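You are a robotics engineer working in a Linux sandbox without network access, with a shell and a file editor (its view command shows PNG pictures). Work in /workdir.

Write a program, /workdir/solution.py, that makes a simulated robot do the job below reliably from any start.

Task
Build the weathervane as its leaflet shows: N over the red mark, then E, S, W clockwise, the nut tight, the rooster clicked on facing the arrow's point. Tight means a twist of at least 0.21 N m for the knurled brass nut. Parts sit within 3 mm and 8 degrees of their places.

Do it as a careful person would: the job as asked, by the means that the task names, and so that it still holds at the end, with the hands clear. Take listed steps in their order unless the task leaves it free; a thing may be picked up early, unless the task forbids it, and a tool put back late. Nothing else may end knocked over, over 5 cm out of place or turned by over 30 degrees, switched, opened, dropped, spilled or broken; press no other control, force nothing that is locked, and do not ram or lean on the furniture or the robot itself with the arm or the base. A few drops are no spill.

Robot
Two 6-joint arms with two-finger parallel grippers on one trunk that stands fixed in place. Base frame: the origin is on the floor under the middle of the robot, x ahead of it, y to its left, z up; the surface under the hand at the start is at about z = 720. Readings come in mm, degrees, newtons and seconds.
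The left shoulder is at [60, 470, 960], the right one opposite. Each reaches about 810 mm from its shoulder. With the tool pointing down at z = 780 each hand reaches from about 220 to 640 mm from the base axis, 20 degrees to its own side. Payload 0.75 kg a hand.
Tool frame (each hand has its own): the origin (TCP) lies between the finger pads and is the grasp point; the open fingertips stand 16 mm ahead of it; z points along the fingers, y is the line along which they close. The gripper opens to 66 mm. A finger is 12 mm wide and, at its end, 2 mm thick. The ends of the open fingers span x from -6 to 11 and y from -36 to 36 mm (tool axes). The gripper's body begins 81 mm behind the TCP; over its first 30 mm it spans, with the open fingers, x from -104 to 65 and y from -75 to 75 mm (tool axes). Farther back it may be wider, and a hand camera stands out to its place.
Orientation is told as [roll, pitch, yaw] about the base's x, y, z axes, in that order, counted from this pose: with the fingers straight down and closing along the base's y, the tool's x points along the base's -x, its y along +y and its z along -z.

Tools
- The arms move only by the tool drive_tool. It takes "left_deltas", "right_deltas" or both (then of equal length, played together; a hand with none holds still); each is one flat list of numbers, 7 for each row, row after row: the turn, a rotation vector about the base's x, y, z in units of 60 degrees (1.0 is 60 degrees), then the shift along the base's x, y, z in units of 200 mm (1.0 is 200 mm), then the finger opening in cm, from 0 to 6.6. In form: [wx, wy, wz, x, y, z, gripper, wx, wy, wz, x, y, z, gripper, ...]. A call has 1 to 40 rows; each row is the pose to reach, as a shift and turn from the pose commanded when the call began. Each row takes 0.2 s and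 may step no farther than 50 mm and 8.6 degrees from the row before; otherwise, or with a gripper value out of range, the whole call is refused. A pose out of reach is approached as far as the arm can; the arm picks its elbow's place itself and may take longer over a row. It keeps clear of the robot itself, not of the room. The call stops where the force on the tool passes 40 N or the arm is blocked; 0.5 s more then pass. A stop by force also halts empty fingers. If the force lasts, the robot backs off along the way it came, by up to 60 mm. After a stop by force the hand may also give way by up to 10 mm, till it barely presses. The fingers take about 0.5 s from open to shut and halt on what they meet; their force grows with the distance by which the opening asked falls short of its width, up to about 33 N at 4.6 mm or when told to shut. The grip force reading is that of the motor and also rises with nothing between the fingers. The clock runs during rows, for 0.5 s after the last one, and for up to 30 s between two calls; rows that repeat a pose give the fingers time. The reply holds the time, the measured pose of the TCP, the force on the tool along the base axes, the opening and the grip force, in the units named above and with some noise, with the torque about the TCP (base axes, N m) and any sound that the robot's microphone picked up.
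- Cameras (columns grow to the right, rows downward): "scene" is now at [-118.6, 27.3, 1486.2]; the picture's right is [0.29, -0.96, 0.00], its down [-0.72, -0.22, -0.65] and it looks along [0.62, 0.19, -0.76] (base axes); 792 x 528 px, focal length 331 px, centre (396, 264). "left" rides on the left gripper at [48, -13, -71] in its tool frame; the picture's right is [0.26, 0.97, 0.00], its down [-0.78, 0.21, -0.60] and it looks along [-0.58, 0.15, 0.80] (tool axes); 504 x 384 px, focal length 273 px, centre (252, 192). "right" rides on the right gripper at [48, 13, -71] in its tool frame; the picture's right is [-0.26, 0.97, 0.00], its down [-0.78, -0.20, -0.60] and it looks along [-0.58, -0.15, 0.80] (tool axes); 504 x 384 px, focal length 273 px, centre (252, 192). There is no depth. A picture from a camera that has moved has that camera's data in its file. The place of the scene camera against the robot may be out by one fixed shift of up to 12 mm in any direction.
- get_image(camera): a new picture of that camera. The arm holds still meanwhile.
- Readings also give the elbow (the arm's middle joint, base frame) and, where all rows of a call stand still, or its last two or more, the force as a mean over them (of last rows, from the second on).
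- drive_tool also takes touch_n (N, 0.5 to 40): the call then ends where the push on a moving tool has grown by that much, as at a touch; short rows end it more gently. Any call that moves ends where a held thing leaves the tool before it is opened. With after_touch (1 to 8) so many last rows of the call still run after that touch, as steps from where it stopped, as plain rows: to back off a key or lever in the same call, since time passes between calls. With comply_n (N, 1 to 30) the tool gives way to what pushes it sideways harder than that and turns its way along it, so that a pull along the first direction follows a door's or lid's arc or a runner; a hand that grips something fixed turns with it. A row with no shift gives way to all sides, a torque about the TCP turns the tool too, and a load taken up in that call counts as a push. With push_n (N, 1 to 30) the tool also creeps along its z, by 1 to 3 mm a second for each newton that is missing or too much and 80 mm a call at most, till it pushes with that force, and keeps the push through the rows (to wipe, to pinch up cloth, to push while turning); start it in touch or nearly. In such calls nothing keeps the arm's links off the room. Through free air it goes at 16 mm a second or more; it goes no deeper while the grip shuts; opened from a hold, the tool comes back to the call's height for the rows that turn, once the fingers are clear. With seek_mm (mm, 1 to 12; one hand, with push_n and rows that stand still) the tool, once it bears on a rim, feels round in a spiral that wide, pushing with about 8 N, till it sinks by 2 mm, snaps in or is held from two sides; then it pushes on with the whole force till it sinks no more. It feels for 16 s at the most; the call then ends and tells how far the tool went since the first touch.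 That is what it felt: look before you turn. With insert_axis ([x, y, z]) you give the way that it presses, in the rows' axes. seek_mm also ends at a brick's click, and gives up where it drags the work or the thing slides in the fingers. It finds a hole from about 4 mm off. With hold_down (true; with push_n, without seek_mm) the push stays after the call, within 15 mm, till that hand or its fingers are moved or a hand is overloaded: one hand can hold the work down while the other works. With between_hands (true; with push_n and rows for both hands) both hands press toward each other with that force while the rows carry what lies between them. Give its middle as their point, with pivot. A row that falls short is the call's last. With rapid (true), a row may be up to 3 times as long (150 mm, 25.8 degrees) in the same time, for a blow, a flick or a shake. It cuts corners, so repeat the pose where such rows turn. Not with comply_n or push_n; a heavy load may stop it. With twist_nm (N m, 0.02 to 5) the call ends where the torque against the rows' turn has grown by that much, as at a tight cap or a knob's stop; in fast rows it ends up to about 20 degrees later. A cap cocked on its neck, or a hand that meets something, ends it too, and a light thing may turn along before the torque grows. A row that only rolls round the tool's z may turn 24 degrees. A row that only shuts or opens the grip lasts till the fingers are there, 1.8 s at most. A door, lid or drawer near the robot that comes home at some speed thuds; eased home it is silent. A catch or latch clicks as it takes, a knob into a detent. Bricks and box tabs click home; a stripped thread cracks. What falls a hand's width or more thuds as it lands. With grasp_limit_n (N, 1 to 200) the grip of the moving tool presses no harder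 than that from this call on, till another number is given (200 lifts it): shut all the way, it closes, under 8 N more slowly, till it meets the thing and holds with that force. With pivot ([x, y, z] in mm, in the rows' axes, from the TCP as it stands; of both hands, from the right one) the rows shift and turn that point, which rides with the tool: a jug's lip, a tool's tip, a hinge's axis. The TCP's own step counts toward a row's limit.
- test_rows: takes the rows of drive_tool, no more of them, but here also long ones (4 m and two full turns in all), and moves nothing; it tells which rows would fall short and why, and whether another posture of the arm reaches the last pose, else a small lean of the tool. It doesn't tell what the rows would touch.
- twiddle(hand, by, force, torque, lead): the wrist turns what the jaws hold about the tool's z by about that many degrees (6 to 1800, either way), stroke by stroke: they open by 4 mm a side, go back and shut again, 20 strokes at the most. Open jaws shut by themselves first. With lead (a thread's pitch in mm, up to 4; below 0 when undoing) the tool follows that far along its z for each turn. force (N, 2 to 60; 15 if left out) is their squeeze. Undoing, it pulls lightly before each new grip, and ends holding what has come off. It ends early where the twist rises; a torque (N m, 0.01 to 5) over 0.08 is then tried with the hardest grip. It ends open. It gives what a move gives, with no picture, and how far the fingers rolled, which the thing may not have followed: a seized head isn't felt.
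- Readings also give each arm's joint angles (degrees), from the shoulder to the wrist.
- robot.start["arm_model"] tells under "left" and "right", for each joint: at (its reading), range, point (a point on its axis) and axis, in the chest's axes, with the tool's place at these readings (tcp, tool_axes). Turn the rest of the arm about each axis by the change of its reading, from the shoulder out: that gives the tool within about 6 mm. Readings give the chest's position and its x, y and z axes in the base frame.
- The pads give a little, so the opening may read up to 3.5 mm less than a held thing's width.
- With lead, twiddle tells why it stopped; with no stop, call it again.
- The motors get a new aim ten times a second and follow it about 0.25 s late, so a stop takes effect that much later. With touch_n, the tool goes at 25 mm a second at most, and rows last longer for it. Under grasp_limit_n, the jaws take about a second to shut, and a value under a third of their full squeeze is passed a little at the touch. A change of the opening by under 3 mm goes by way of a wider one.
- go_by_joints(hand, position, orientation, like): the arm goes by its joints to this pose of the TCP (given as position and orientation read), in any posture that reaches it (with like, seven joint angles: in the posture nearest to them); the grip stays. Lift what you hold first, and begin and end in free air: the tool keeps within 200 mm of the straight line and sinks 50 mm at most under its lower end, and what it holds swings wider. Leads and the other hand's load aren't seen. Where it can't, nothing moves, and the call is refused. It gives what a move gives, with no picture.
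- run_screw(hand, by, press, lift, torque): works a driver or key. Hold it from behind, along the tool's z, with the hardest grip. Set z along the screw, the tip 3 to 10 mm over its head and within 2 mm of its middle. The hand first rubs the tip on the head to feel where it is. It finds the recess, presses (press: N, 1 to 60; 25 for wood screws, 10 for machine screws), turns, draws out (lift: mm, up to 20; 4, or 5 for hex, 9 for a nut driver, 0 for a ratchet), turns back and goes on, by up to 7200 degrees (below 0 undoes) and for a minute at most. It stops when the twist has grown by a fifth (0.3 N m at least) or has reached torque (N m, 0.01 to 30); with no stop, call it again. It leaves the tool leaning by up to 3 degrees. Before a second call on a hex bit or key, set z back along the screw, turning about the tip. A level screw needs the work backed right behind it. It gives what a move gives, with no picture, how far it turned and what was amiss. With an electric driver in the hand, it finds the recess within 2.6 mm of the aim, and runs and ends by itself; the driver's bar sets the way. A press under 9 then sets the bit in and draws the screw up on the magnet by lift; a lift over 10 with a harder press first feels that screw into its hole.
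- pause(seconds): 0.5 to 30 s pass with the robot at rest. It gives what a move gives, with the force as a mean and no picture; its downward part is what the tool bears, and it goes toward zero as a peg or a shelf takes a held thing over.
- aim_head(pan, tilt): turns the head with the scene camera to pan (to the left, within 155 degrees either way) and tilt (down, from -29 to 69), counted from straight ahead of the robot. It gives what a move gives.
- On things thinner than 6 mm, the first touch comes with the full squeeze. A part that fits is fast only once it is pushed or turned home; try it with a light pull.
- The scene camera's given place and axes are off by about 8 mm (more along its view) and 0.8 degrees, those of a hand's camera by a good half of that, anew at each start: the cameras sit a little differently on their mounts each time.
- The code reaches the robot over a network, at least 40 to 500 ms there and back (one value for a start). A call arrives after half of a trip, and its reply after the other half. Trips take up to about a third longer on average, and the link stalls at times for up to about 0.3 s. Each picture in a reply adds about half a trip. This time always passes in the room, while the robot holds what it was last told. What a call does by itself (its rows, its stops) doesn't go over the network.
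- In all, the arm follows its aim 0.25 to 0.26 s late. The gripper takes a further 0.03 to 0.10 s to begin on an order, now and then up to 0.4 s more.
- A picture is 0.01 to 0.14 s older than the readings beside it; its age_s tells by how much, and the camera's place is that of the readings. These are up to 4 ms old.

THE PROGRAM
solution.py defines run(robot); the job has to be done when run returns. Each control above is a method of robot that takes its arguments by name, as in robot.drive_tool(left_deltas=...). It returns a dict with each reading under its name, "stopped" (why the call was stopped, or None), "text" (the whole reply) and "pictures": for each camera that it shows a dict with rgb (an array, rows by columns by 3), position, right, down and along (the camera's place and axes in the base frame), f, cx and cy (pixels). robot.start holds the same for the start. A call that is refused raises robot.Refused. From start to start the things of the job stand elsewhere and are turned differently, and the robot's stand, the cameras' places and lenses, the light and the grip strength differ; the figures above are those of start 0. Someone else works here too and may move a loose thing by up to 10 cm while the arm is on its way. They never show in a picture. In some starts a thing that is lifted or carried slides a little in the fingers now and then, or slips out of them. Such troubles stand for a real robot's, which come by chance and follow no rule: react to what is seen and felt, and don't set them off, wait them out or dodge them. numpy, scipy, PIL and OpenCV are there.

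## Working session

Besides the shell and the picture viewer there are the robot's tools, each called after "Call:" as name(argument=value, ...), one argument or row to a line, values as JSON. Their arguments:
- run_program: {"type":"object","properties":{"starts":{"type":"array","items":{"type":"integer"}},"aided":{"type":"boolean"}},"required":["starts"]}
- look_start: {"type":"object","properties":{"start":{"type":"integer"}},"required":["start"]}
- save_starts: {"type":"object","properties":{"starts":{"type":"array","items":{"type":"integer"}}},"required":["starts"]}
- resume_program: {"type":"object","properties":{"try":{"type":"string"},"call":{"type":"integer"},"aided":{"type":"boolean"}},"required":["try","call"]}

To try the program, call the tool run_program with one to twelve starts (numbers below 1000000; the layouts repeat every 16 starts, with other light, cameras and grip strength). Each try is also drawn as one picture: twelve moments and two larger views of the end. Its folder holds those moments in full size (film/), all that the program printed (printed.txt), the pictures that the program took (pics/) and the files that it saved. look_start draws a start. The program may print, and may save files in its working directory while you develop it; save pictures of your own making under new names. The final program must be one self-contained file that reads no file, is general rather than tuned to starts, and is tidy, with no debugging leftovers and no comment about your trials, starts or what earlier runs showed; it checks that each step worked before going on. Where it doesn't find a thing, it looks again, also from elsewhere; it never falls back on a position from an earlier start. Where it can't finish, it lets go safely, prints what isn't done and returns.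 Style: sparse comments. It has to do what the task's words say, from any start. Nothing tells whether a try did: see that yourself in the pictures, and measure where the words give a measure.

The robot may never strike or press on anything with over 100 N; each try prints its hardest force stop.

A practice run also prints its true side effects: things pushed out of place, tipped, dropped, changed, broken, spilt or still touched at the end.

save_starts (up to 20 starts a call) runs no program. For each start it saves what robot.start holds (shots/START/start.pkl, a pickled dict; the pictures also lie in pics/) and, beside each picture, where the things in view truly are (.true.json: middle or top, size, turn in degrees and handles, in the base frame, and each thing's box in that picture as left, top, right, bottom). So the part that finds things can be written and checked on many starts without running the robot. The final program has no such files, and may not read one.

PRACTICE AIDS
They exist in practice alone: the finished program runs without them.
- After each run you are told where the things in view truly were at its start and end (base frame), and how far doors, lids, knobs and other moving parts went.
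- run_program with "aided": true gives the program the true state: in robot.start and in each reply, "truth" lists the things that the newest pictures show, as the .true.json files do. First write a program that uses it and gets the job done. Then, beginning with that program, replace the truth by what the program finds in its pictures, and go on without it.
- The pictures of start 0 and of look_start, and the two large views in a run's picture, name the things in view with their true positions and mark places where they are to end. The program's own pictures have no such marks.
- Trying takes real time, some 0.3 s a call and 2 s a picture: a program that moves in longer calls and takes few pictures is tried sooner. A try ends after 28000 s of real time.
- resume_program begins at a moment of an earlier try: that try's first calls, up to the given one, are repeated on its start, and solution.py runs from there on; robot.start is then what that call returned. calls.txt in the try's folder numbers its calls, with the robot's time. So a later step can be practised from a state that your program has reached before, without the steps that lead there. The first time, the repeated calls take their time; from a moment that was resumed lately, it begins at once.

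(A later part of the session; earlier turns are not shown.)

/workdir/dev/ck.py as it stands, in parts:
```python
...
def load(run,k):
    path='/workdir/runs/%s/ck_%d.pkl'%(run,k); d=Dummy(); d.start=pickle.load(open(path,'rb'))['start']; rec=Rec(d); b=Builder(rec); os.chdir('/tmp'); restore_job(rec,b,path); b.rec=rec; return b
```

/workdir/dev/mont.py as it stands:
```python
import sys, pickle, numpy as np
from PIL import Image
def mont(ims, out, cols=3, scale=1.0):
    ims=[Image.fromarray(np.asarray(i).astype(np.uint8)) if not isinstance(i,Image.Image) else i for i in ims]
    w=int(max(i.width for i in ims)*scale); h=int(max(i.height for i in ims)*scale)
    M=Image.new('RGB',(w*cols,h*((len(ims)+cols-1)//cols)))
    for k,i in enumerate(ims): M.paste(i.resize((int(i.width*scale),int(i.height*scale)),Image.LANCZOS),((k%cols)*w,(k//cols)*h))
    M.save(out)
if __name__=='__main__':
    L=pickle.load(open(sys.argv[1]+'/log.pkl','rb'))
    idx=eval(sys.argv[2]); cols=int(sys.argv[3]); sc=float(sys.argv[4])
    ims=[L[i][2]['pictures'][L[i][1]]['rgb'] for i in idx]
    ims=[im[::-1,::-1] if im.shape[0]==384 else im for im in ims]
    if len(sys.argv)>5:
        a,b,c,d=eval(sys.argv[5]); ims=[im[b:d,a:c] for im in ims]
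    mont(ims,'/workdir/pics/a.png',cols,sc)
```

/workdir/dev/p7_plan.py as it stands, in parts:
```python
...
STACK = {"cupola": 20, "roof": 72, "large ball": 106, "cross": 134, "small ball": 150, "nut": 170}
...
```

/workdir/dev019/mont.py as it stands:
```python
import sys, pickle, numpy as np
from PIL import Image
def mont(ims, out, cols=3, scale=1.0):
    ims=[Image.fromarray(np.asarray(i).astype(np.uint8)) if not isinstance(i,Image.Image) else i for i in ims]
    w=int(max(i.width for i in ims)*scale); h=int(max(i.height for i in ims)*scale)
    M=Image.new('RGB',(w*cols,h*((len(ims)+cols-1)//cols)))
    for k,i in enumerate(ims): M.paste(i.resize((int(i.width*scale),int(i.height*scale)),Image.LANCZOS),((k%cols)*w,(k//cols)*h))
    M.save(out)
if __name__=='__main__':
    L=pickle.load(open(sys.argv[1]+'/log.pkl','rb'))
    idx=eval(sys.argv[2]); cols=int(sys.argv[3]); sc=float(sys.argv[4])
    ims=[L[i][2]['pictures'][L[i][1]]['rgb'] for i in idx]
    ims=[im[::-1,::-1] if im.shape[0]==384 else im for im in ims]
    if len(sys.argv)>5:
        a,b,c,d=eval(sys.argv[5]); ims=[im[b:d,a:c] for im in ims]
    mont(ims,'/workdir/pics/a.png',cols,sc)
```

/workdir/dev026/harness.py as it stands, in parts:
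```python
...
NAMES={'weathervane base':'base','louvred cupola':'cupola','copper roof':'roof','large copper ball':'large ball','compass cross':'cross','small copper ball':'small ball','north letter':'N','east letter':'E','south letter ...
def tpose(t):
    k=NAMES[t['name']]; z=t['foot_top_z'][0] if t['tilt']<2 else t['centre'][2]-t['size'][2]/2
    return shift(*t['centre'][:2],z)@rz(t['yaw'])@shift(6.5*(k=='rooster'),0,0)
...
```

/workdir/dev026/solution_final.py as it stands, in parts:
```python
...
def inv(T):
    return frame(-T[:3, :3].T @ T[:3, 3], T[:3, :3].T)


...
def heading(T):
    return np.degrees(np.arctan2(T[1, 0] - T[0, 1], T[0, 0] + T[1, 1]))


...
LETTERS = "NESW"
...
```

```bash
cd /workdir/dev; cat p5_arm.py p6_rig.py
```

```text
# ---------------------------------------------------------------- one arm

OPEN = 66.0
FLEX = spread(0.45, 0.45, 0.12, 0.12)
FRICTION = np.array([0.17, 1.1, 0.42, 0.13, 0.22, 0.2])
SOFTNESS = np.array([0.0, 0.2, 0.09, 0.4, 0.2, 0.0])
MASSES = ((1, 0.79, (20, 0, 207)), (2, 0.32, (105, 0, 0)), (3, 0.41, (-50, 0, 0)), (4, 0.12, (46, 0, 0)), (5, 0.6, (100, 0, 10)))


class Trouble(Exception):
    """A step didn't work out."""


def sag(q):
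    """How far the arm's own weight bends each joint, in degrees."""
    frames = links(q)
    rates, torque = joint_rates(frames) / DEG, np.zeros(6)
    for link, mass, centre in MASSES:
        x, y, _ = apply(frames[link], centre)
        torque[:link + 1] -= (mass * 9.81e-3 * (rates[2] + rates[3] * y - rates[4] * x))[:link + 1]
    return SOFTNESS * torque


class Arm:
    def __init__(self, rig, side):
        self.rig, self.side, self.sign = rig, side, SIDES[side]
        self.mirror = np.array([-1, 1, 1, -1, 1, -1]) if side == "left" else np.ones(6)
        self.origin = shift(60, 470 * self.sign, 960)
        start = rig.robot.start
        self.mount = inv(self.reading(start)) @ camera_pose(start["pictures"][side])
        self.stand = Node(rig.belief, rig.trunk, self.origin, spread(3, 2, 0.3, 0.1))
        self.joints = Joints(rig.belief, self.stand)
        self.flange = Node(rig.belief, self.joints, np.eye(4), spread(1, 1, 0.25, 0.25))
        self.tool = Node(rig.belief, self.flange, np.eye(4), FLEX)
        self.camera = Node(rig.belief, self.tool, self.mount, spread(3, 4.5, 0.5, 0.5))
        self.home = np.array([-20.0 * self.sign, -25, 100, 0, 85, -20.0 * self.sign])
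        self.asked = self.opening = self.gripped = OPEN
        self.way, self.bias, self.band = np.zeros(6), np.zeros(6), FRICTION.copy()
        self.aim = self.wanted = self.held = self.plan = None
        self.stopped = ""
        self.overlap, self.difference = 0.05 * np.eye(6), np.zeros((6, 2))
        self.note(start)

    def reading(self, reply):
        roll, pitch, yaw = reply[self.side + "_orientation"]
        return shift(*reply[self.side + "_position"]) @ rz(yaw) @ ry(pitch) @ rx(roll) @ ry(180)

    def note(self, reply):
        self.reply, self.opening = reply, reply[self.side + "_opening"]
        read = self.reading(reply)
        way, turn = (np.c_[np.eye(3), read[:3, :3]] @ np.linalg.solve(self.overlap, self.difference)).T
        told = frame(read[:3, 3] + way, rot(turn) @ read[:3, :3])
        self.note_pose(told, np.delete(reply[self.side + "_joint angles"], 2) * self.mirror, 0.05)

    def note_picture(self, view):
        """Takes the pose from a picture's data, and learns how the readings differ from that."""
        told, read = view.told @ inv(self.mount), self.reading(self.reply)
        rates = np.c_[np.eye(3), read[:3, :3]]
        self.overlap += rates.T @ rates
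        self.difference += rates.T @ np.c_[(told - read)[:3, 3], rotvec(told @ inv(read))]
        self.note_pose(told, self.q, 0.3)

    def note_pose(self, told, q, doubt):
        """Joint angles from the tool's pose, which is read more finely than they are."""
        weights = np.array([1, 1, 1, 1500, 1500, 1500]) / 0.05
        guess = q
        for _ in range(2):
            frames = links(q)
            A = adjoint(inv(frames[-1])) @ joint_rates(frames) * weights[:, None]
            miss = untwist(inv(self.origin @ frames[-1]) @ told) * weights
            q = q + np.linalg.solve(A.T @ A + np.eye(6) / doubt ** 2, A.T @ miss + (guess - q) / doubt ** 2)
        self.tool.fade(np.exp(-np.linalg.norm(q - self.joints.q) / 25), FLEX)
        self.joints.read(q)

    @property
    def q(self):
        return self.joints.q

    def frames(self, q):
        """Where the links and the tool truly are at these readings."""
        stand = self.stand.pose()
        frames = [stand @ T for T in links(q + self.joints.offsets)]
        return frames[:6] + [frames[6] @ self.flange.local @ self.tool.local]

    def solve(self, tools):
        """The joint readings at which the tool truly has these poses; NaN where out of reach."""
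        q = joints_for(inv(self.stand.pose()) @ np.asarray(tools) @ inv(self.flange.local @ self.tool.local)) - self.joints.offsets
        return np.where(((q > LOW) & (q < HIGH)).all(-1, keepdims=True), q, np.nan)

    def line(self, poses, step):
        """Joint angles along straight lines through the poses, or None if the arm can't keep to them."""
        tools = [poses[0]]
        for a, b in zip(poses, poses[1:]):
            distance, angle = apart(a, b)
            tools += blend(a, b, int(max(distance / step, angle / 4)) + 1)
        path = self.solve(tools)
        return path if (np.abs(np.diff(path, axis=0)) < 8 + step).all() else None

    def skin(self, frames, opening):
        fingers = [FINGER_SKIN[s] + (0, s * opening / 2, 0) for s in (-1, 1)]
        return np.r_[apply(frames[6], np.concatenate(fingers + [BODY_SKIN[self.sign]])), apply(frames[2], LIMB_SKIN)]

    def solids(self, q=None):
        frames = self.frames(self.q if q is None else q)
        fingers = [(shapes[s], frames[6] @ shift(0, s * self.opening / 2, 0)) for shapes in (FINGERS, KNUCKLES) for s in (-1, 1)]
        return fingers + [(HOUSING, frames[6]), (LIMB, frames[2])]

    def anchor(self):
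        """Commands the present pose outright, so that the commanded pose is known again."""
        self.aim = self.origin @ links(self.q - sag(self.q))[-1]
        angles = Rotation.from_matrix((self.aim @ ry(180))[:3, :3]).as_euler("xyz", degrees=True)
        self.way[:], self.bias[:], self.wanted = 0, 0, self.q
        try:
            self.rig.call("go_by_joints", hand=self.side, position=self.aim[:3, 3].tolist(), orientation=angles.tolist(),
                          like=[float(a) for a in self.reply[self.side + "_joint angles"]])
        except Trouble:
            self.aim = self.reading(self.reply)

    def send(self, aims, **options):
        for k in range(0, len(aims), 40):
            rows = [np.r_[rotvec(T @ inv(self.aim)) / DEG / 60, (T - self.aim)[:3, 3] / 200, self.asked / 10] for T in aims[k:k + 40]]
            reply = self.rig.call("drive_tool", **{self.side + "_deltas": np.ravel(rows).tolist()}, **options)
            self.aim, self.stopped = aims[k + len(rows) - 1], reply["stopped"] or ""
            short = self.stopped or "out of reach" in reply["text"]
            if short:
                self.anchor()
            self.check_hold()
            if short:
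                return False
        return True

    def check_hold(self):
        if self.held and self.opening < self.gripped - max(2.5, 0.25 * self.gripped):
            part, self.held = self.held, None
            part.lose()
            raise Trouble("the %s slipped out of the %s hand" % (part.name, self.side))

    def follow(self, path, free=True, hold=1, **options):
        """The joints' friction alone can set off a force stop, so a free move goes on after one, and more slowly."""
        for _ in range(3):
            if self.drive(path, free, hold, **options):
                return True
            if not free or "force" not in self.stopped:
                break
            rest = [self.q, *path[np.linalg.norm(np.array(path) - self.q, axis=1).argmin():]]
            path = [q for a, b in zip(rest, rest[1:]) for q in ((a + b) / 2, b)]
        return False

    def drive(self, path, free, hold, **options):
        """Drives through joint angles, commanding beyond them by each joint's sag and friction."""
        aims, q = [self.aim], self.q if free else self.wanted
        for goal in path:
            self.way = np.clip(self.way + (goal - q) / 0.06, -1, 1)
            self.bias *= np.exp(-np.linalg.norm(goal - q) / 60)
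            aim = self.origin @ links(goal - sag(goal) - self.bias + self.band * self.way)[-1]
            distance, angle = apart(aims[-1], aim)
            aims += blend(aims[-1], aim, int(max(distance / 48, angle / 8.3)) + 1)
            q = goal
        self.wanted = q
        if not self.send(aims[1:] + aims[-1:] * hold, **options):
            return False
        if free:
            miss = np.clip(self.q - q, -0.6, 0.6)
            self.bias += 0.5 * miss
            self.band = np.clip(self.band - 0.12 * miss * self.way, 0.7 * FRICTION, 1.4 * FRICTION)
        return True

    def swing(self, waypoints):
        path = [self.q]
        for q in waypoints:
            tools = [links(p)[-1] for p in np.linspace(path[-1], q, 7)]
            count = 6 * max(max(d / 32, a / 7) for d, a in map(apart, tools, tools[1:]))
            count = max(count, abs(q[2] - path[-1][2]) / 2.5 * (min(q[2], path[-1][2]) < 42))
            path += [*np.linspace(path[-1], q, int(max(count, np.abs(q - path[-1]).max() / 9)) + 2)[1:], q]
        return self.follow(path[1:-1])

    def slide(self, *poses, step=8.0, free=True):
        path = self.line([self.frames(self.q if free else self.wanted)[6], *poses], step)
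        return path is not None and self.follow(path[1:], free)

    def settle(self, tool, point=(0, 0, 0), level=0.4, upright=1.5, tries=5):
        """Brings a point of the tool's frame to its place, mainly by the joints that stick least."""
        tolerance = np.array([level, level, upright, 1.0 * DEG, 1.0 * DEG, 1.0 * DEG])
        effort = np.array([1.0, 0.12, 0.2, 0.5, 1.0, 1.0])
        for _ in range(tries):
            frames = self.frames(self.q)
            here = apply(frames[6], point)
            miss = np.r_[apply(tool, point) - here, rotvec(tool @ inv(frames[6]))] / tolerance
            if max(np.hypot(*miss[:2]), np.abs(miss[2:]).max()) < 1:
                return True
            A, ease = adjoint(shift(*-here)) @ joint_rates(frames) / tolerance[:, None], effort
            damping = 0.35 / max(1, abs(miss[2]) / 2) ** 2 * np.eye(6)
            for _ in range(3):
                step = ease * np.linalg.solve((A * ease).T @ (A * ease) + damping, (A * ease).T @ miss)
                ease = np.where((step * self.way < 0) & (FRICTION > 0.4), 0.3 * effort, ease)
            step[1:3] *= np.abs(step[1:3]) > np.where(step * self.way < 0, 0.15, 0.03)[1:3]
            self.way[1:3] *= np.where(step[1:3], 1, 0.6)
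            if np.abs(step).max() > 12 or not self.follow([self.q + step], hold=4):
                break
        return False

    def press(self, force, **options):
        """Lets the robot push the tool straight down by feel; rows that stand still keep it at that."""
        rows = [0, 0, 0, 0, 0, 0, self.asked / 10] * 2
        reply = self.rig.call("drive_tool", **{self.side + "_deltas": rows}, push_n=force, insert_axis=[0, 0, -1], **options)
        self.anchor()
        self.check_hold()

    def relax(self):
        """Stops pushing: commands the pose at which the arm now stands."""
        self.way[:] = 0
        self.follow([self.q])

    def grip(self, opening):
        self.asked = float(np.clip(opening, 0, OPEN))
        self.send([self.aim] * 2)


# ---------------------------------------------------------------- both arms among the parts

SURE, CLEAR = 0.42, 0.6
FIT_NOISE, ROUGH_NOISE = spread(0.15, 0.2, 0.2, 0.2), spread(0.8, 0.8, 0.6, 1.5)
SIGHT = unit((0.0, 0.25, 1.0))
LOOKOUTS = np.array([pointing(bearing, tilt, roll) for bearing in range(0, 360, 15) for tilt in range(0, 76, 15)
                     for roll in ((0, 180, 90, -90) if tilt else (0,))])
SWEEP = np.array([1, 1, 0.8, 0.4, 0.4, 0.2])
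DODGES = ((0, 4), (0, 9), (0, 18), (0, 30), (0, 45), (6, 0), (-6, 0), (8, 14), (-8, 14))
DETOURS = ((50, 0, 0), (110, 0, 0), (0, 50, 0), (0, 120, 0), (0, 220, 30), (70, 90, 0), (0, 30, 90), (0, 150, 120), (-12, 25, 0))


class Part(Node):
    def __init__(self, belief, name):
        super().__init__(belief, None, np.eye(4), np.zeros((6, 6)))
        self.name, self.shape = name, SHAPES[name]
        self.known = self.built = self.lost = False
        self.tried = []

    def set(self, parent, local, covariance):
        self.put(parent, local, covariance)
        self.known = True

    def lose(self):
        self.attach(None)
        self.known, self.built, self.lost = self.name == "base", False, True


class Room:
    """What one arm has to keep clear of, as things stand now or in a scene (poses by name).

    During a search, so are the spaces in which a missing part could be.
    """

    def __init__(self, rig, arm, scene=None, others=(None,)):
        self.arm = arm
        scene = scene or {p.name: p.pose() for p in rig.known() if not p.rides(arm.tool)}
        things = [(UNSEEN, scene["board"], 0), (VANE_SPACE, rig.parts["base"].pose(), 0)][:rig.searching * (1 + bool(rig.stack()))]
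        things += [(SHAPES[name], pose, 0) for name, pose in scene.items()]
        things += [(TABLE_TOP, np.eye(4), 0), (TRUNK_PLATE, np.eye(4), 5), (CLUTTER, scene["board"], 0)]
        things += [(shape, pose, 15) for q in others for shape, pose in rig.other(arm).solids(q)]
        self.things = [(shape, inv(pose), extra) for shape, pose, extra in things]
        corners = [(apply(pose, shape.corners), extra) for shape, pose, extra in things]
        self.low = np.array([c.min(0) - extra for c, extra in corners])
        self.high = np.array([c.max(0) + extra for c, extra in corners])

    def near(self, points, limits):
        return np.flatnonzero(((points.min(0) < self.high + limits) & (points.max(0) > self.low - limits)).all(1))

    def gap(self, points, limit):
        for k in self.near(points, limit):
            shape, back, extra = self.things[k]
            limit = shape.gap(apply(back, points), limit + extra) - extra
        return limit

    def gaps(self, q, limits):
        """How far the arm (first row) and what it holds stay from each thing, up to the limits."""
        arm, frames = self.arm, self.arm.frames(q)
        bodies = [arm.skin(frames, max(arm.opening, arm.asked))]
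        bodies += [apply(frames[6] @ arm.held.local, arm.held.shape.points[::3])] if arm.held else []
        gaps = limits + np.zeros((len(bodies), len(self.things)))
        for row, points in zip(gaps, bodies):
            for k in self.near(points, row[:, None]):
                shape, back, extra = self.things[k]
                row[k] = shape.gap(apply(back, points), row[k] + extra) - extra
        return gaps

    def route(self, goal, margin):
        """Postures by way of which the arm gets to the goal, or None; the margin is kept but from things near either end."""
        arm = self.arm
        ends = [(arm.frames(q)[6], self.gaps(q, margin + 2)) for q in (arm.q, goal)]

        def clear(q):
            tool = arm.frames(q)[6]
            least = np.min([gaps - 2 + margin / 150 * apart(tool, end)[0] for end, gaps in ends], 0).clip(max=margin)
            return (self.gaps(q, least) > least - 0.01).all()

        stops = [arm.q, goal, arm.home]
        for q, (tool, _) in zip(stops[:2], ends):
            inward = unit((arm.origin - tool)[:3, 3] * (1, 1, 0))
            stops += [q + (aside, -lift, 0, 0, 0, 0) for aside, lift in DODGES]
            stops += list(arm.solve([shift(*inward * home) @ raised(backed(tool, back), up) for back, up, home in DETOURS]))
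        stops = np.array(stops[:2] + [q for q in stops[2:] if strain(q) < np.inf])
        lengths = np.linalg.norm((stops[:, None] - stops) * SWEEP, axis=2)
        costs, passed = lengths + 6, set()
        while True:
            before, chain = dijkstra(costs, indices=0, return_predecessors=True)[1], [1]
            while chain[-1] > 0:
                chain.append(before[chain[-1]])
            if chain[-1] < 0:
                return None
            for a, b in set(zip(chain, chain[1:])) - passed:
                way = np.linspace(stops[a], stops[b], int(lengths[a, b] / 2.5) + 3)
                if not all(clear(q) for k in (2, 0, 1, 3) for q in way[k::4]):
                    costs[a, b] = costs[b, a] = np.inf
                    break
                passed.add((a, b))
            else:
                return list(stops[chain[-2::-1]])


class Rig:
    def __init__(self, robot):
        self.robot, self.belief = robot, Belief()
        self.trunk = Node(self.belief, None, np.eye(4), spread(0.01, 5, 0.3, 0.01))
        self.arms = [Arm(self, side) for side in SIDES]
        self.parts = {name: Part(self.belief, name) for name in SHAPES}
        self.searching, self.heard = False, ""

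    def call(self, name, **arguments):
        try:
            reply = getattr(self.robot, name)(**arguments)
        except self.robot.Refused as refusal:
            raise Trouble("%s was refused: %s" % (name, refusal)) from None
        self.heard += " ".join(line for line in reply["text"].splitlines() if line.startswith("heard"))
        for arm in self.arms:
            arm.note(reply)
        return reply

    def other(self, arm):
        return self.arms[arm is self.arms[0]]

    def known(self):
        return [part for part in self.parts.values() if part.known]

    def scene(self):
        return {part.name: part.pose() for part in self.known()}

    def covers(self, camera, *but):
        back = inv(camera)
        things = [(p.shape, p.pose(), 0.0 if p.name == "board" else 0.6) for p in self.known() if p not in but]
        things += [(shape, pose, 1.2) for arm in self.arms for shape, pose in arm.solids()]
        return [(shape, back @ pose, margin) for shape, pose, margin in things]

    def snap(self, arm):
        view = View(self.robot.get_image(camera=arm.side)["pictures"][arm.side])
        arm.note_picture(view)
        return view

    def fit(self, camera, view, part, least=SURE, share=0.0, doubt=None, shape=None, noise=FIT_NOISE, but=()):
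        """Fits a part (or a shape in its frame) near where it is expected, and believes a good enough fit.

        If it fits much better when the doubt is added, it has shifted by that much.
        """
        shape = shape or part.shape
        centred = adjoint(shift(*shape.points.mean(0)))
        noise = centred @ noise @ centred.T
        prior, covariance = self.belief.predict(camera, part)
        covers = self.covers(camera.pose(), part, *but)
        found = measure(view, shape, prior, covariance + noise, covers)
        if found is None or found.trace.share < share:
            return None
        if doubt is not None and found.score < 0.8:
            far = measure(view, shape, prior, covariance + noise + doubt, covers)
            if far and far.score > max(found.score + 0.07, 0.5) and far.trace.length > 0.7 * found.trace.length:
                part.loosen(doubt)
                found = far
        if found.score > least:
            self.belief.observe(camera, part, found, noise)
        return found

    def stack(self):
        """The names of the parts that are on the base and can hardly move against it."""
        return tuple(name for name in STACK if self.parts[name].built and name != "nut")

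    def fit_vane(self, camera, view, least=0.5, share=0.3, doubt=None):
        """Fits the base together with its stack, which is hard to mistake even from far off."""
        return self.fit(camera, view, self.parts["base"], least, share, doubt, assembly(self.stack()), ROUGH_NOISE,
                        [self.parts[name] for name in self.stack()])

    def fit_fingers(self, arm, view):
        fingers = Shape([FINGERS[s].solids[0] + (0, s * arm.opening / 2, 0) for s in (-1, 1)],
                        [(WINDOWS[s] + (0, s * arm.opening / 2, 0), (0, -s, 0)) for s in (-1, 1)], 1.0)
        prior, covariance = self.belief.predict(arm.camera, arm.tool)
        found = measure(view, fingers, prior, covariance + 4 * FIT_NOISE)
        if found and found.score > 0.5:
            self.belief.observe(arm.camera, arm.tool, found, 4 * FIT_NOISE)
        return found

    def travel(self, arm, goal):
        """Swings the arm to a posture, around whatever stands in the way."""
        if np.isnan(goal).any():
            raise Trouble("the %s arm can't reach there" % arm.side)
        for _ in range(3):
            room = Room(self, arm)
            way = next(filter(None, (room.route(goal, margin) for margin in (30, 15, 7, 3))), None)
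            if way is None:
                raise Trouble("the %s arm has no clear way" % arm.side)
            if arm.swing(way):
                return
            if arm.stopped:
                break
        raise Trouble("the %s arm was stopped on its way" % arm.side)

    def park(self, arm):
        if np.abs(arm.q - arm.home).max() > 5:
            self.travel(arm, arm.home)

    def viewpoints(self, arm, points, distances, wish, but=(), others=(None,)):
        """Postures from which the hand's camera sees the points, best first; wish rates lines of sight."""
        room, mount = Room(self, arm, others=others), arm.camera.local
        sights = np.tile(LOOKOUTS[:, :3, :3] @ mount[:3, :3] @ SIGHT, (len(distances), 1))
        rank = np.repeat(np.arange(len(distances)), len(LOOKOUTS))
        eyes = np.mean(points, 0) - np.array(distances)[rank, None] * sights
        tools = np.tile(LOOKOUTS, (len(distances), 1, 1))
        tools[:, :3, 3] = eyes - tools[:, :3, :3] @ mount[:3, 3]
        postures = arm.solve(tools)
        costs = 0.4 * strain(postures) + wish(sights) + 0.7 * rank + np.nan_to_num(np.abs(postures - arm.q).max(1)) / 150
        things = [(p.shape, inv(p.pose())) for p in self.known() if p not in but]
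        things += [(shape, inv(pose)) for shape, pose in self.other(arm).solids()]
        checked = np.zeros(len(costs), bool)
        while np.isfinite(costs.min()):
            k = costs.argmin()
            if checked[k]:
                costs[k] = np.inf
                yield postures[k]
            elif room.gap(arm.skin(arm.frames(postures[k]), OPEN), 22) < 22:
                costs[k] = np.inf
            else:
                hidden = np.any([shape.hides(apply(back, eyes[k]), apply(back, points), -0.3) for shape, back in things], 0)
                costs[k], checked[k] = costs[k] + 6 * hidden.mean(), True

    def face(self, arm, *arguments, **options):
        """Brings the hand's camera to the best viewpoint that it can get to."""
        arm.asked = OPEN
        for q in islice(self.viewpoints(arm, *arguments, **options), 4):
            way = Room(self, arm).route(q, 25)
            if way:
                return arm.swing(way)
        return False
```

```bash
cd /workdir/runs; ls 026_start52 026_start52/film; cat 026_start52/printed.txt | head; grep -n "" 026_start52/calls.txt | sed -n '1,3p' | cut -c1-300; wc -l 026_start52/calls.txt; grep -n -i "left the\|slip\|heard\|thud" 026_start52/calls.txt | cut -c1-250 | head
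```

```text
026_start52:
calls.txt
film
film.png
pics
printed.txt
solution.py

026_start52/film:
00_0s.png
01_23s.png
02_74s.png
03_133s.png
04_170s.png
05_266s.png
06_333s.png
07_464s.png
08_554s.png
09_721s.png
10_992s.png
11_1045s.png
Setback: the large ball slipped out of the left hand
Setback: the large ball is nowhere to be seen
Setback: the large ball is nowhere to be seen
Setback: the large ball is nowhere to be seen
Setback: the large ball is nowhere to be seen
Giving up: the large ball is nowhere to be seen
Not done: the large ball isn't on
Not done: the cross isn't on
Not done: the small ball isn't on
Not done: the nut isn't on
1:1 0.8 s go_by_joints
2:2 3.2 s drive_tool
3:3 4.1 s go_by_joints
333 026_start52/calls.txt
```

```bash
cd /workdir/dev; cat ck.py
```

```text
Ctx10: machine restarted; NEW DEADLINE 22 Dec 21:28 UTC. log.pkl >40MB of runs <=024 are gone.
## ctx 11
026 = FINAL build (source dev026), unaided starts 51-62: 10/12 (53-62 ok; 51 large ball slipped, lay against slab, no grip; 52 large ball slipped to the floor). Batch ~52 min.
"""b=load('023_start34',14): current code, state of a checkpoint, no robot"""
import glob,pickle,os,sys,time
exec(compile(''.join(open(f).read() for f in sorted(glob.glob('/workdir/dev/p[0-9]_*.py'))+['/workdir/dev/harness.py']),'sol','exec'),globals())
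class Dummy:
    Refused=type('Refused',(Exception,),{})
def load(run,k):
    path='/workdir/runs/%s/ck_%d.pkl'%(run,k); d=Dummy(); d.start=pickle.load(open(path,'rb'))['start']; rec=Rec(d); b=Builder(rec); os.chdir('/tmp'); restore_job(rec,b,path); b.rec=rec; return b
```

```bash
cd /workdir/runs; ls 026_start52/pics | grep png | tr '\n' ' ' | cut -c1-1500; echo; sed -n '95,200p' 026_start52/calls.txt | tr '\n' ';' | sed 's/drive_tool/d/g; s/get_image/I/g' | cut -c1-2200
```

```text
000_left.png 000_right.png 000_scene.png 006_scene.png 009_left.png 013_right.png 017_left.png 020_left.png 022_left.png 025_left.png 027_left.png 031_right.png 034_right.png 036_right.png 040_right.png 043_right.png 046_right.png 050_left.png 054_right.png 057_right.png 061_left.png 063_left.png 067_right.png 069_right.png 072_right.png 076_left.png 096_left.png 099_right.png 103_left.png 114_left.png 116_left.png 119_right.png 120_left.png 123_right.png 124_left.png 138_right.png 139_left.png 143_left.png 151_left.png 153_left.png 155_right.png 156_left.png 158_right.png 159_left.png 176_right.png 177_left.png 180_left.png 189_left.png 195_scene.png 197_left.png 199_left.png 201_left.png 204_left.png 206_left.png 209_right.png 211_right.png 213_right.png 217_right.png 219_right.png 222_left.png 225_left.png 228_right.png 231_left.png 234_left.png 237_scene.png 239_left.png 241_left.png 243_left.png 245_left.png 247_left.png 251_right.png 253_right.png 255_right.png 258_right.png 260_right.png 264_left.png 266_left.png 269_right.png 272_left.png 275_left.png 279_left.png 281_left.png 283_scene.png 285_left.png 287_left.png 289_left.png 291_left.png 293_left.png 296_right.png 299_right.png 301_right.png 304_right.png 306_right.png 309_left.png 311_left.png 314_left.png 317_right.png 320_left.png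 324_left.png 326_left.png 328_left.png 330_left.png 332_scene.png 334_left.png 336_left.png 338_left.png 340_left.png 342_left.png 345_right.png 347_right.png 349_right.png 353_right.

95 281.7 s I;96 281.9 s I;97 283.5 s d;98 285.1 s d;99 285.2 s I;100 285.4 s I;101 286.9 s d;102 288.5 s d;103 290.1 s d;104 291.7 s d;105 293.6 s d;106 296.0 s d;107 297.6 s d;108 299.6 s d;109 305.2 s d;110 306.3 s d;111 307.7 s d;112 309.3 s d;113 309.4 s I;114 309.6 s I;115 316.2 s d;116 323.3 s d;117 323.4 s I;118 325.4 s d;119 327.0 s d;120 328.7 s d;121 330.1 s d;122 331.3 s d;123 333.3 s d;124 333.4 s I;125 337.5 s d;126 337.6 s I;127 343.3 s d;128 343.4 s I;129 343.5 s I;130 345.0 s d;131 345.1 s I;132 345.2 s I;133 346.9 s d;134 348.6 s d;135 350.2 s d;136 351.8 s d;137 353.8 s d;138 356.2 s d;139 357.9 s d;140 359.6 s d;141 361.2 s d;142 363.0 s d;143 366.8 s d;144 367.9 s d;145 369.5 s d;146 371.1 s d;147 371.2 s I;148 371.4 s I;149 380.3 s d;150 385.9 s d;151 386.0 s I;152 387.8 s d;153 389.2 s d;154 390.9 s d;155 392.5 s d;156 394.1 s d;157 395.3 s d;158 397.3 s d;159 397.4 s I;160 400.4 s d;161 401.3 s go_by_joints;162 402.9 s d;163 404.5 s d;164 409.4 s d;165 409.5 s I;166 414.0 s d;167 414.1 s I;168 423.1 s d;169 423.2 s I;170 425.7 s d;171 425.8 s I;172 433.7 s d;173 433.8 s I;174 436.5 s d;175 436.6 s I;176 441.2 s d;177 446.1 s d;178 446.2 s I;179 452.7 s d;180 452.8 s I;181 454.7 s d;182 454.8 s I;183 463.6 s d;184 465.6 s d;185 465.7 s I;186 471.3 s d;187 471.4 s I;188 483.5 s d;189 487.2 s d;190 487.3 s I;191 490.4 s d;192 490.5 s I;193 493.0 s d;194 497.5 s d;195 497.6 s I;196 507.2 s d;197 515.0 s d;198 515.1 s I;199 516.3 s d;200 516.4 s I;
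```

View /workdir/runs/026_start52/film.png

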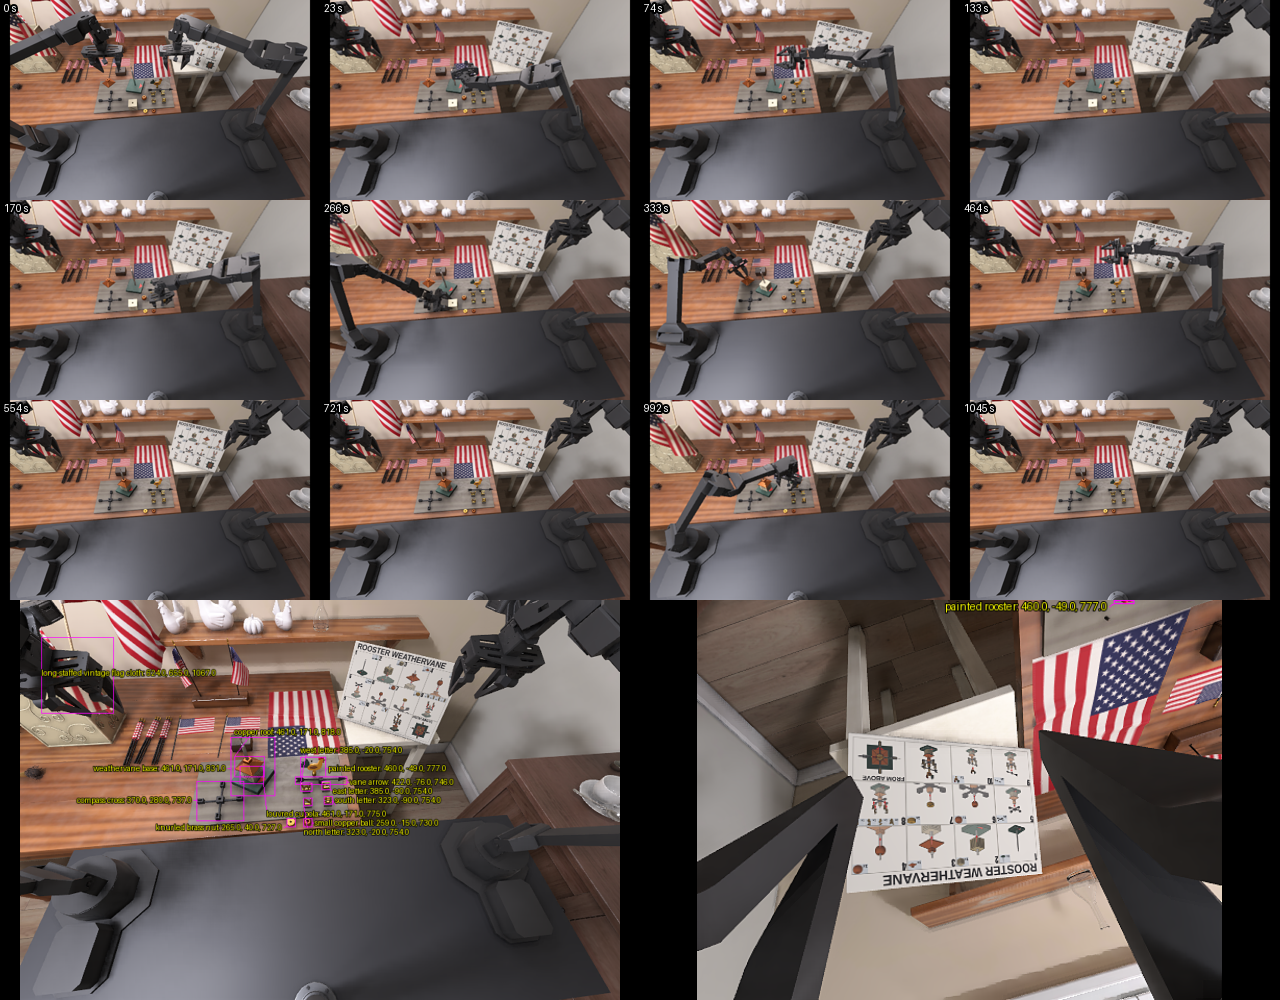

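```bash
cd /workdir/dev; for f in t?.py u?.py v?.py w?.py; do echo "== $f $(stat -c %y $f | cut -c6-16) $(wc -l <$f)"; done | tr '\n' ';'; echo; grep -l "rng\|random" t?.py u?.py v?.py w?.py; ls ../shots | tr '\n' ' '; nproc; free -g | head -2
```

```text
== t1.py 12-21 22:11 18;== t2.py 12-21 21:41 9;== t3.py 12-21 21:46 33;== t4.py 12-21 21:58 8;== t5.py 12-21 23:15 17;== t6.py 12-21 23:20 17;== t7.py 12-22 03:24 13;== t8.py 12-22 03:25 26;== tt.py 12-22 04:42 5;== u1.py 12-22 06:58 12;== u2.py 12-22 06:58 17;== u3.py 12-22 07:01 7;== u4.py 12-22 07:01 18;== u5.py 12-22 07:03 15;== v1.py 12-22 07:09 12;== v2.py 12-22 07:08 19;== v3.py 12-22 07:19 22;== v4.py 12-22 07:16 17;== v5.py 12-22 07:38 14;== v6.py 12-22 12:03 21;== w1.py 12-22 12:06 8;== w2.py 12-22 12:06 9;== w3.py 12-22 12:08 16;== w4.py 12-22 12:08 17;== w5.py 12-22 13:42 39;
t2.py
v3.py
w5.py
0 1 10 11 12 13 14 15 2 3 4 5 6 7 8 9 2
               total        used        free      shared  buff/cache   available
Mem:               3           0           3           0           0           3
```

```bash
cd /workdir/dev; cat > x1.py <<'E'
from ck import *
import json
seen={}
for s in sorted(int(d) for d in os.listdir('/workdir/shots')):
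    if s%16 in seen: continue
    T={}
    for f in glob.glob('/workdir/shots/%d/**/*.true.json'%s,recursive=True):
        J=json.load(open(f)); J=J if isinstance(J,list) else next(v for v in J.values() if isinstance(v,list))
        for t in J:
            if t['name'] in NAMES: T[NAMES[t['name']]]=t
    seen[s%16]=T
    B=tpose(T['board'])
    print(s,'B(%.0f %.0f y%.0f)'%(*B[:2,3],heading(B)),' '.join('%s(%.0f %.0f %.0f)'%(k[:3],*(inv(B)@tpose(T[k]))[:2,3],heading(inv(B)@tpose(T[k]))) for k in ['base',*STACK,'arrow','rooster'] if k in T), ''.join(sorted((k for k in LETTERS if k in T),key=lambda k:tuple((inv(B)@tpose(T[k]))[:2,3].round(-1)))))
E
python3 x1.py
```

```text
0 B(420 10 y-90) bas(0 70 0) cup(-104 135 90) roo(-243 135 -1) lar(-172 84 -87) cro(-170 -50 0) sma(197 -153 57) nut(79 -69 12) arr(214 99 166) roo(166 40 0) NWSE
1 B(418 11 y-90) bas(0 70 0) cup(-103 126 101) roo(-220 84 0) lar(22 -135 75) cro(-169 -51 0) sma(83 -49 -165) nut(260 -8 -76) arr(160 105 0) roo(166 40 0) NWSE
2 B(401 116 y-45) bas(1 70 0) cup(-272 200 54) roo(-220 84 0) lar(255 -94 38) cro(-170 -49 0) sma(-49 247 81) nut(55 -123 95) arr(161 105 0) roo(166 40 0) NWSE
3 B(422 57 y-88) bas(-2 68 0) cup(42 -65 115) roo(-218 83 0) lar(-30 -51 0) cro(-170 -50 0) sma(91 109 104) nut(237 33 -106) arr(312 -63 92) roo(165 38 0) NWSE
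4 B(420 110 y-90) bas(4 58 75) cup(-7 -114 -90) roo(-201 116 137) lar(66 -57 -136) cro(-170 -50 0) sma(125 -161 -107) nut(70 -155 -39) arr(186 2 -3) roo(166 40 0) NWSE
5 B(416 16 y-89) bas(1 70 0) cup(-119 91 0) roo(-239 177 180) lar(-220 82 1) cro(-170 -48 0) sma(64 -104 167) nut(261 -7 99) arr(161 104 0) roo(166 39 0) NWSE
6 B(418 130 y-88) bas(-1 70 0) cup(-120 89 0) roo(-232 174 160) lar(77 -157 37) cro(-170 -50 0) sma(-51 -38 -40) nut(197 -146 -55) arr(160 105 0) roo(165 40 0) NWSE
7 B(420 10 y-90) bas(0 70 0) cup(-209 87 173) roo(-229 184 120) lar(-97 117 -111) cro(-170 -50 0) sma(258 -154 132) nut(293 32 -83) arr(187 111 -176) roo(166 40 0) NWSE
8 B(411 10 y-89) bas(-1 70 0) cup(-120 89 0) roo(-224 148 -105) lar(-122 163 -99) cro(-170 -51 0) sma(106 82 -74) nut(-17 -55 42) arr(138 -123 178) roo(165 41 0) NWSE
9 B(470 160 y-90) bas(0 70 0) cup(-123 115 -89) roo(-220 85 0) lar(259 -139 -140) cro(-170 -50 0) sma(29 -164 55) nut(-37 -91 -41) arr(160 105 0) roo(166 40 0) NWSE
10 B(431 92 y-45) bas(-10 35 87) cup(-120 90 0) roo(-223 156 165) lar(144 -160 -10) cro(-170 -49 0) sma(98 104 160) nut(33 -129 179) arr(180 -68 178) roo(166 40 0) NWSE
11 B(412 -5 y-90) bas(0 70 0) cup(-120 90 0) roo(-220 85 0) lar(-262 195 -66) cro(-170 -50 0) sma(-173 166 72) nut(43 -19 -159) arr(160 105 0) roo(166 40 0) NWSE
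12 B(396 127 y-45) bas(-1 70 0) cup(-120 91 0) roo(-204 134 -92) lar(-40 199 9) cro(-170 -50 0) sma(66 -83 -99) nut(281 -107 155) arr(159 105 0) roo(166 40 0) NWSE
13 B(431 92 y-45) bas(1 70 0) cup(-120 90 0) roo(-216 127 -94) lar(128 -136 -142) cro(-170 -49 0) sma(28 -101 -128) nut(89 -1 -85) arr(161 105 0) roo(166 40 0) NWSE
14 B(431 92 y-45) bas(9 -2 -86) cup(-120 90 0) roo(-242 201 -73) lar(183 -138 53) cro(-170 -49 0) sma(283 -34 -164) nut(74 -120 -142) arr(161 105 0) roo(166 40 0) NWSE
15 B(396 127 y-45) bas(-1 70 0) cup(-141 111 92) roo(-220 86 0) lar(129 -138 -140) cro(-170 -50 0) sma(282 -60 19) nut(-62 -59 164) arr(160 105 0) roo(166 40 0) NWSE
```

```bash
cd /workdir/dev; cat v3.py; echo ------; cat v6.py; echo -----; cat t2.py; ls ../runs/024_start25 ../runs/023_start20 | tr '\n' ' '; ls -d ../runs/02[0-5]*/ck_1.pkl | sed 's/.*runs.//; s/.ck_1.pkl//' | tr '\n' ' '
```

```text
from ck import *
rng=np.random.default_rng(int(sys.argv[1]))
runs=['023_start%d'%s for s in (20,23,26,28,30,31,32,38,34,21)]
for it in range(int(sys.argv[2])):
    run=runs[rng.integers(len(runs))]; k=int(rng.choice([9,10,11,12,13,14]))
    try: b=load(run,k)
    except FileNotFoundError: continue
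    rig=b.rig; todo=[n for n in ORDER if not rig.parts[n].built]
    if not todo or todo[0] in STACK: continue
    name=todo[0]; full=rig.scene(); sc=without(full,name); sh=SHAPES[name]
    others=np.concatenate([apply(p,SHAPES[o].points) for o,p in sc.items() if o!='board']+[apply(sc['board'],skin(SHAPES['board'].solids[1:],4))]); tree=cKDTree(others[others[:,2]<760,:2])
    while 1:
        T=rz(rng.uniform(0,360))@rx(rng.choice([90,-90])); T[:2,3]=full[name][:2,3]+rng.normal(size=2)*35+(sc['base']-full[name])[:2,3]*rng.uniform(0,.25)-apply(T,sh.middle)[:2]
        over=b.finder.overhang(apply(T,sh.points[::4]))
        T[2,3]=sc['board'][2,3]+BOARD_TOP*(over.min()<0)-apply(T,sh.corners)[:,2].min()
        if tree.query(apply(T,sh.points)[:,:2])[0].min()>3 and (over.max()<0 or over.min()>3): break
    sc[name]=T; t=time.time()
    m=mounting(rig,name,sc); s=o=None
    if not m or m.cost>=12 and name not in LETTERS: s=relaying(rig,name,sc,sc['base'])
    if not m and not s: o=obstacle(rig,name,sc)
    print(run,k,name,T[:2,3].round(),'pin->%.0f'%math.degrees(math.atan2(T[1,2],T[0,2])),'up %d'%T[2,1],'mount',ds(m),'stage',ds(s),s and 'lean %.0f'%lean(s.goal),o,'%.0fs'%(time.time()-t),flush=True)
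    pickle.dump((run,k,name,T),open('/tmp/case_%s_%d.pkl'%(sys.argv[1],it),'wb')) if not (m or s or o) else 0
------
from ck import *
b=load('024_start42',5); rig=b.rig; L=pickle.load(open('/workdir/runs/024_start42/log.pkl','rb'))
arm=rig.arms[0]; [a.note(L[209][2]) for a in rig.arms]; part=rig.parts['cross']; part.attach(arm.tool); arm.held=part
[a.note(L[210][2]) for a in rig.arms]; q0=arm.q.copy(); T0=arm.reading(L[210][2])
rows=np.reshape(L[212][1]['left_deltas'],(-1,7)); arm.asked=0
room=Room(rig,arm); load_=apply(part.local,part.shape.points[::3]); sc=rig.scene()
def gaps(q):
    P=apply(arm.frames(q)[6],load_); return {k:round(float(SHAPES[k].gap(apply(inv(T),P),60))) for k,T in sc.items() if k!='cross' and SHAPES[k].gap(apply(inv(T),P),60)<60}
Ts=[T0]+[frame(T0[:3,3]+r[3:6]*200,rot(r[:3]*60*DEG)@T0[:3,:3]) for r in rows]
for i,T in enumerate(Ts):
    q=joints_for(inv(arm.origin)@T); print(i,T[:3,3],q,ps(arm.frames(q)[6]@part.local),gaps(q))
print(ps(sc['base']))
[a.note(L[212][2]) for a in rig.arms]; goal=arm.q.copy(); [a.note(L[210][2]) for a in rig.arms]
for m in (30,15,7,3): print(m,room.route(goal,m))
import mont
from PIL import Image
ims=[Image.fromarray(cv2.imdecode(list(L[i][2]['pictures'].values())[0]['rgb'],1)).rotate(180) for i in (200,201,211,213)]
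mont.mont(ims,'/workdir/pics/a.png',2,1)
for q in (q0,goal):
    for P in (arm.skin(arm.frames(q),23.5),apply(arm.frames(q)[6],load_)):
        print([(k,round(float(s.gap(apply(bk,P),40)-e))) for k,(s,bk,e) in enumerate(room.things) if s.gap(apply(bk,P),40)<40],len(room.things))
-----
from fake import *
rng=np.random.default_rng(0)
for _ in range(5):
    q=np.array([0,0,90,0,60,0])+rng.uniform(-1,1,6)*[90,40,40,150,50,150]; print(np.abs(joints_for(links(q)[-1])-q).max())
rig=offline(0); a=rig.arms[1]
for name in ('nut','N','small ball','cupola'):
    t=time.time(); b=rig.parts['base'].pose(); p=Planner(rig,rig.parts[name],40).best([b@shift(0,0,180)@rz(t) for t in (ROUND if name!='N' else (0,))]); print(name,p and (p.arm.side,180-lean(p.grip),p.cost),time.time()-t)
    t=time.time(); w=Room(rig,p.arm).route(p.arm.solve(backed(rig.parts[name].pose()@p.grip,45)),30); print(w,time.time()-t)
t=time.time(); print(next(rig.viewpoints(a,apply(b,[(0,0,200),(0,0,190)]),(170,220),lambda s:3*s[:,2]**2)),time.time()-t)
../runs/023_start20: calls.txt ck_1.pkl ck_10.pkl ck_11.pkl ck_12.pkl ck_13.pkl ck_14.pkl ck_15.pkl ck_16.pkl ck_2.pkl ck_3.pkl ck_4.pkl ck_5.pkl ck_6.pkl ck_7.pkl ck_8.pkl ck_9.pkl film.png printed.txt solution.py trace.txt  ../runs/024_start25: calls.txt ck_1.pkl ck_10.pkl ck_11.pkl ck_12.pkl ck_13.pkl ck_14.pkl ck_15.pkl ck_16.pkl ck_2.pkl ck_3.pkl ck_4.pkl ck_5.pkl ck_6.pkl ck_7.pkl ck_8.pkl ck_9.pkl film.png printed.txt solution.py trace.txt 020_start10 020_start11 020_start12 020_start13 020_start14 020_start15 020_start16 020_start17 020_start18 020_start22 020_start8 020_start9 023_start19 023_start20 023_start21 023_start23 023_start26 023_start28 023_start30 023_start31 023_start32 023_start33 023_start34 023_start38 024_start24 024_start25 024_start27 024_start29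 024_start35 024_start36 024_start37 024_start39 024_start42 024_start46 024_start49 024_start50 
```

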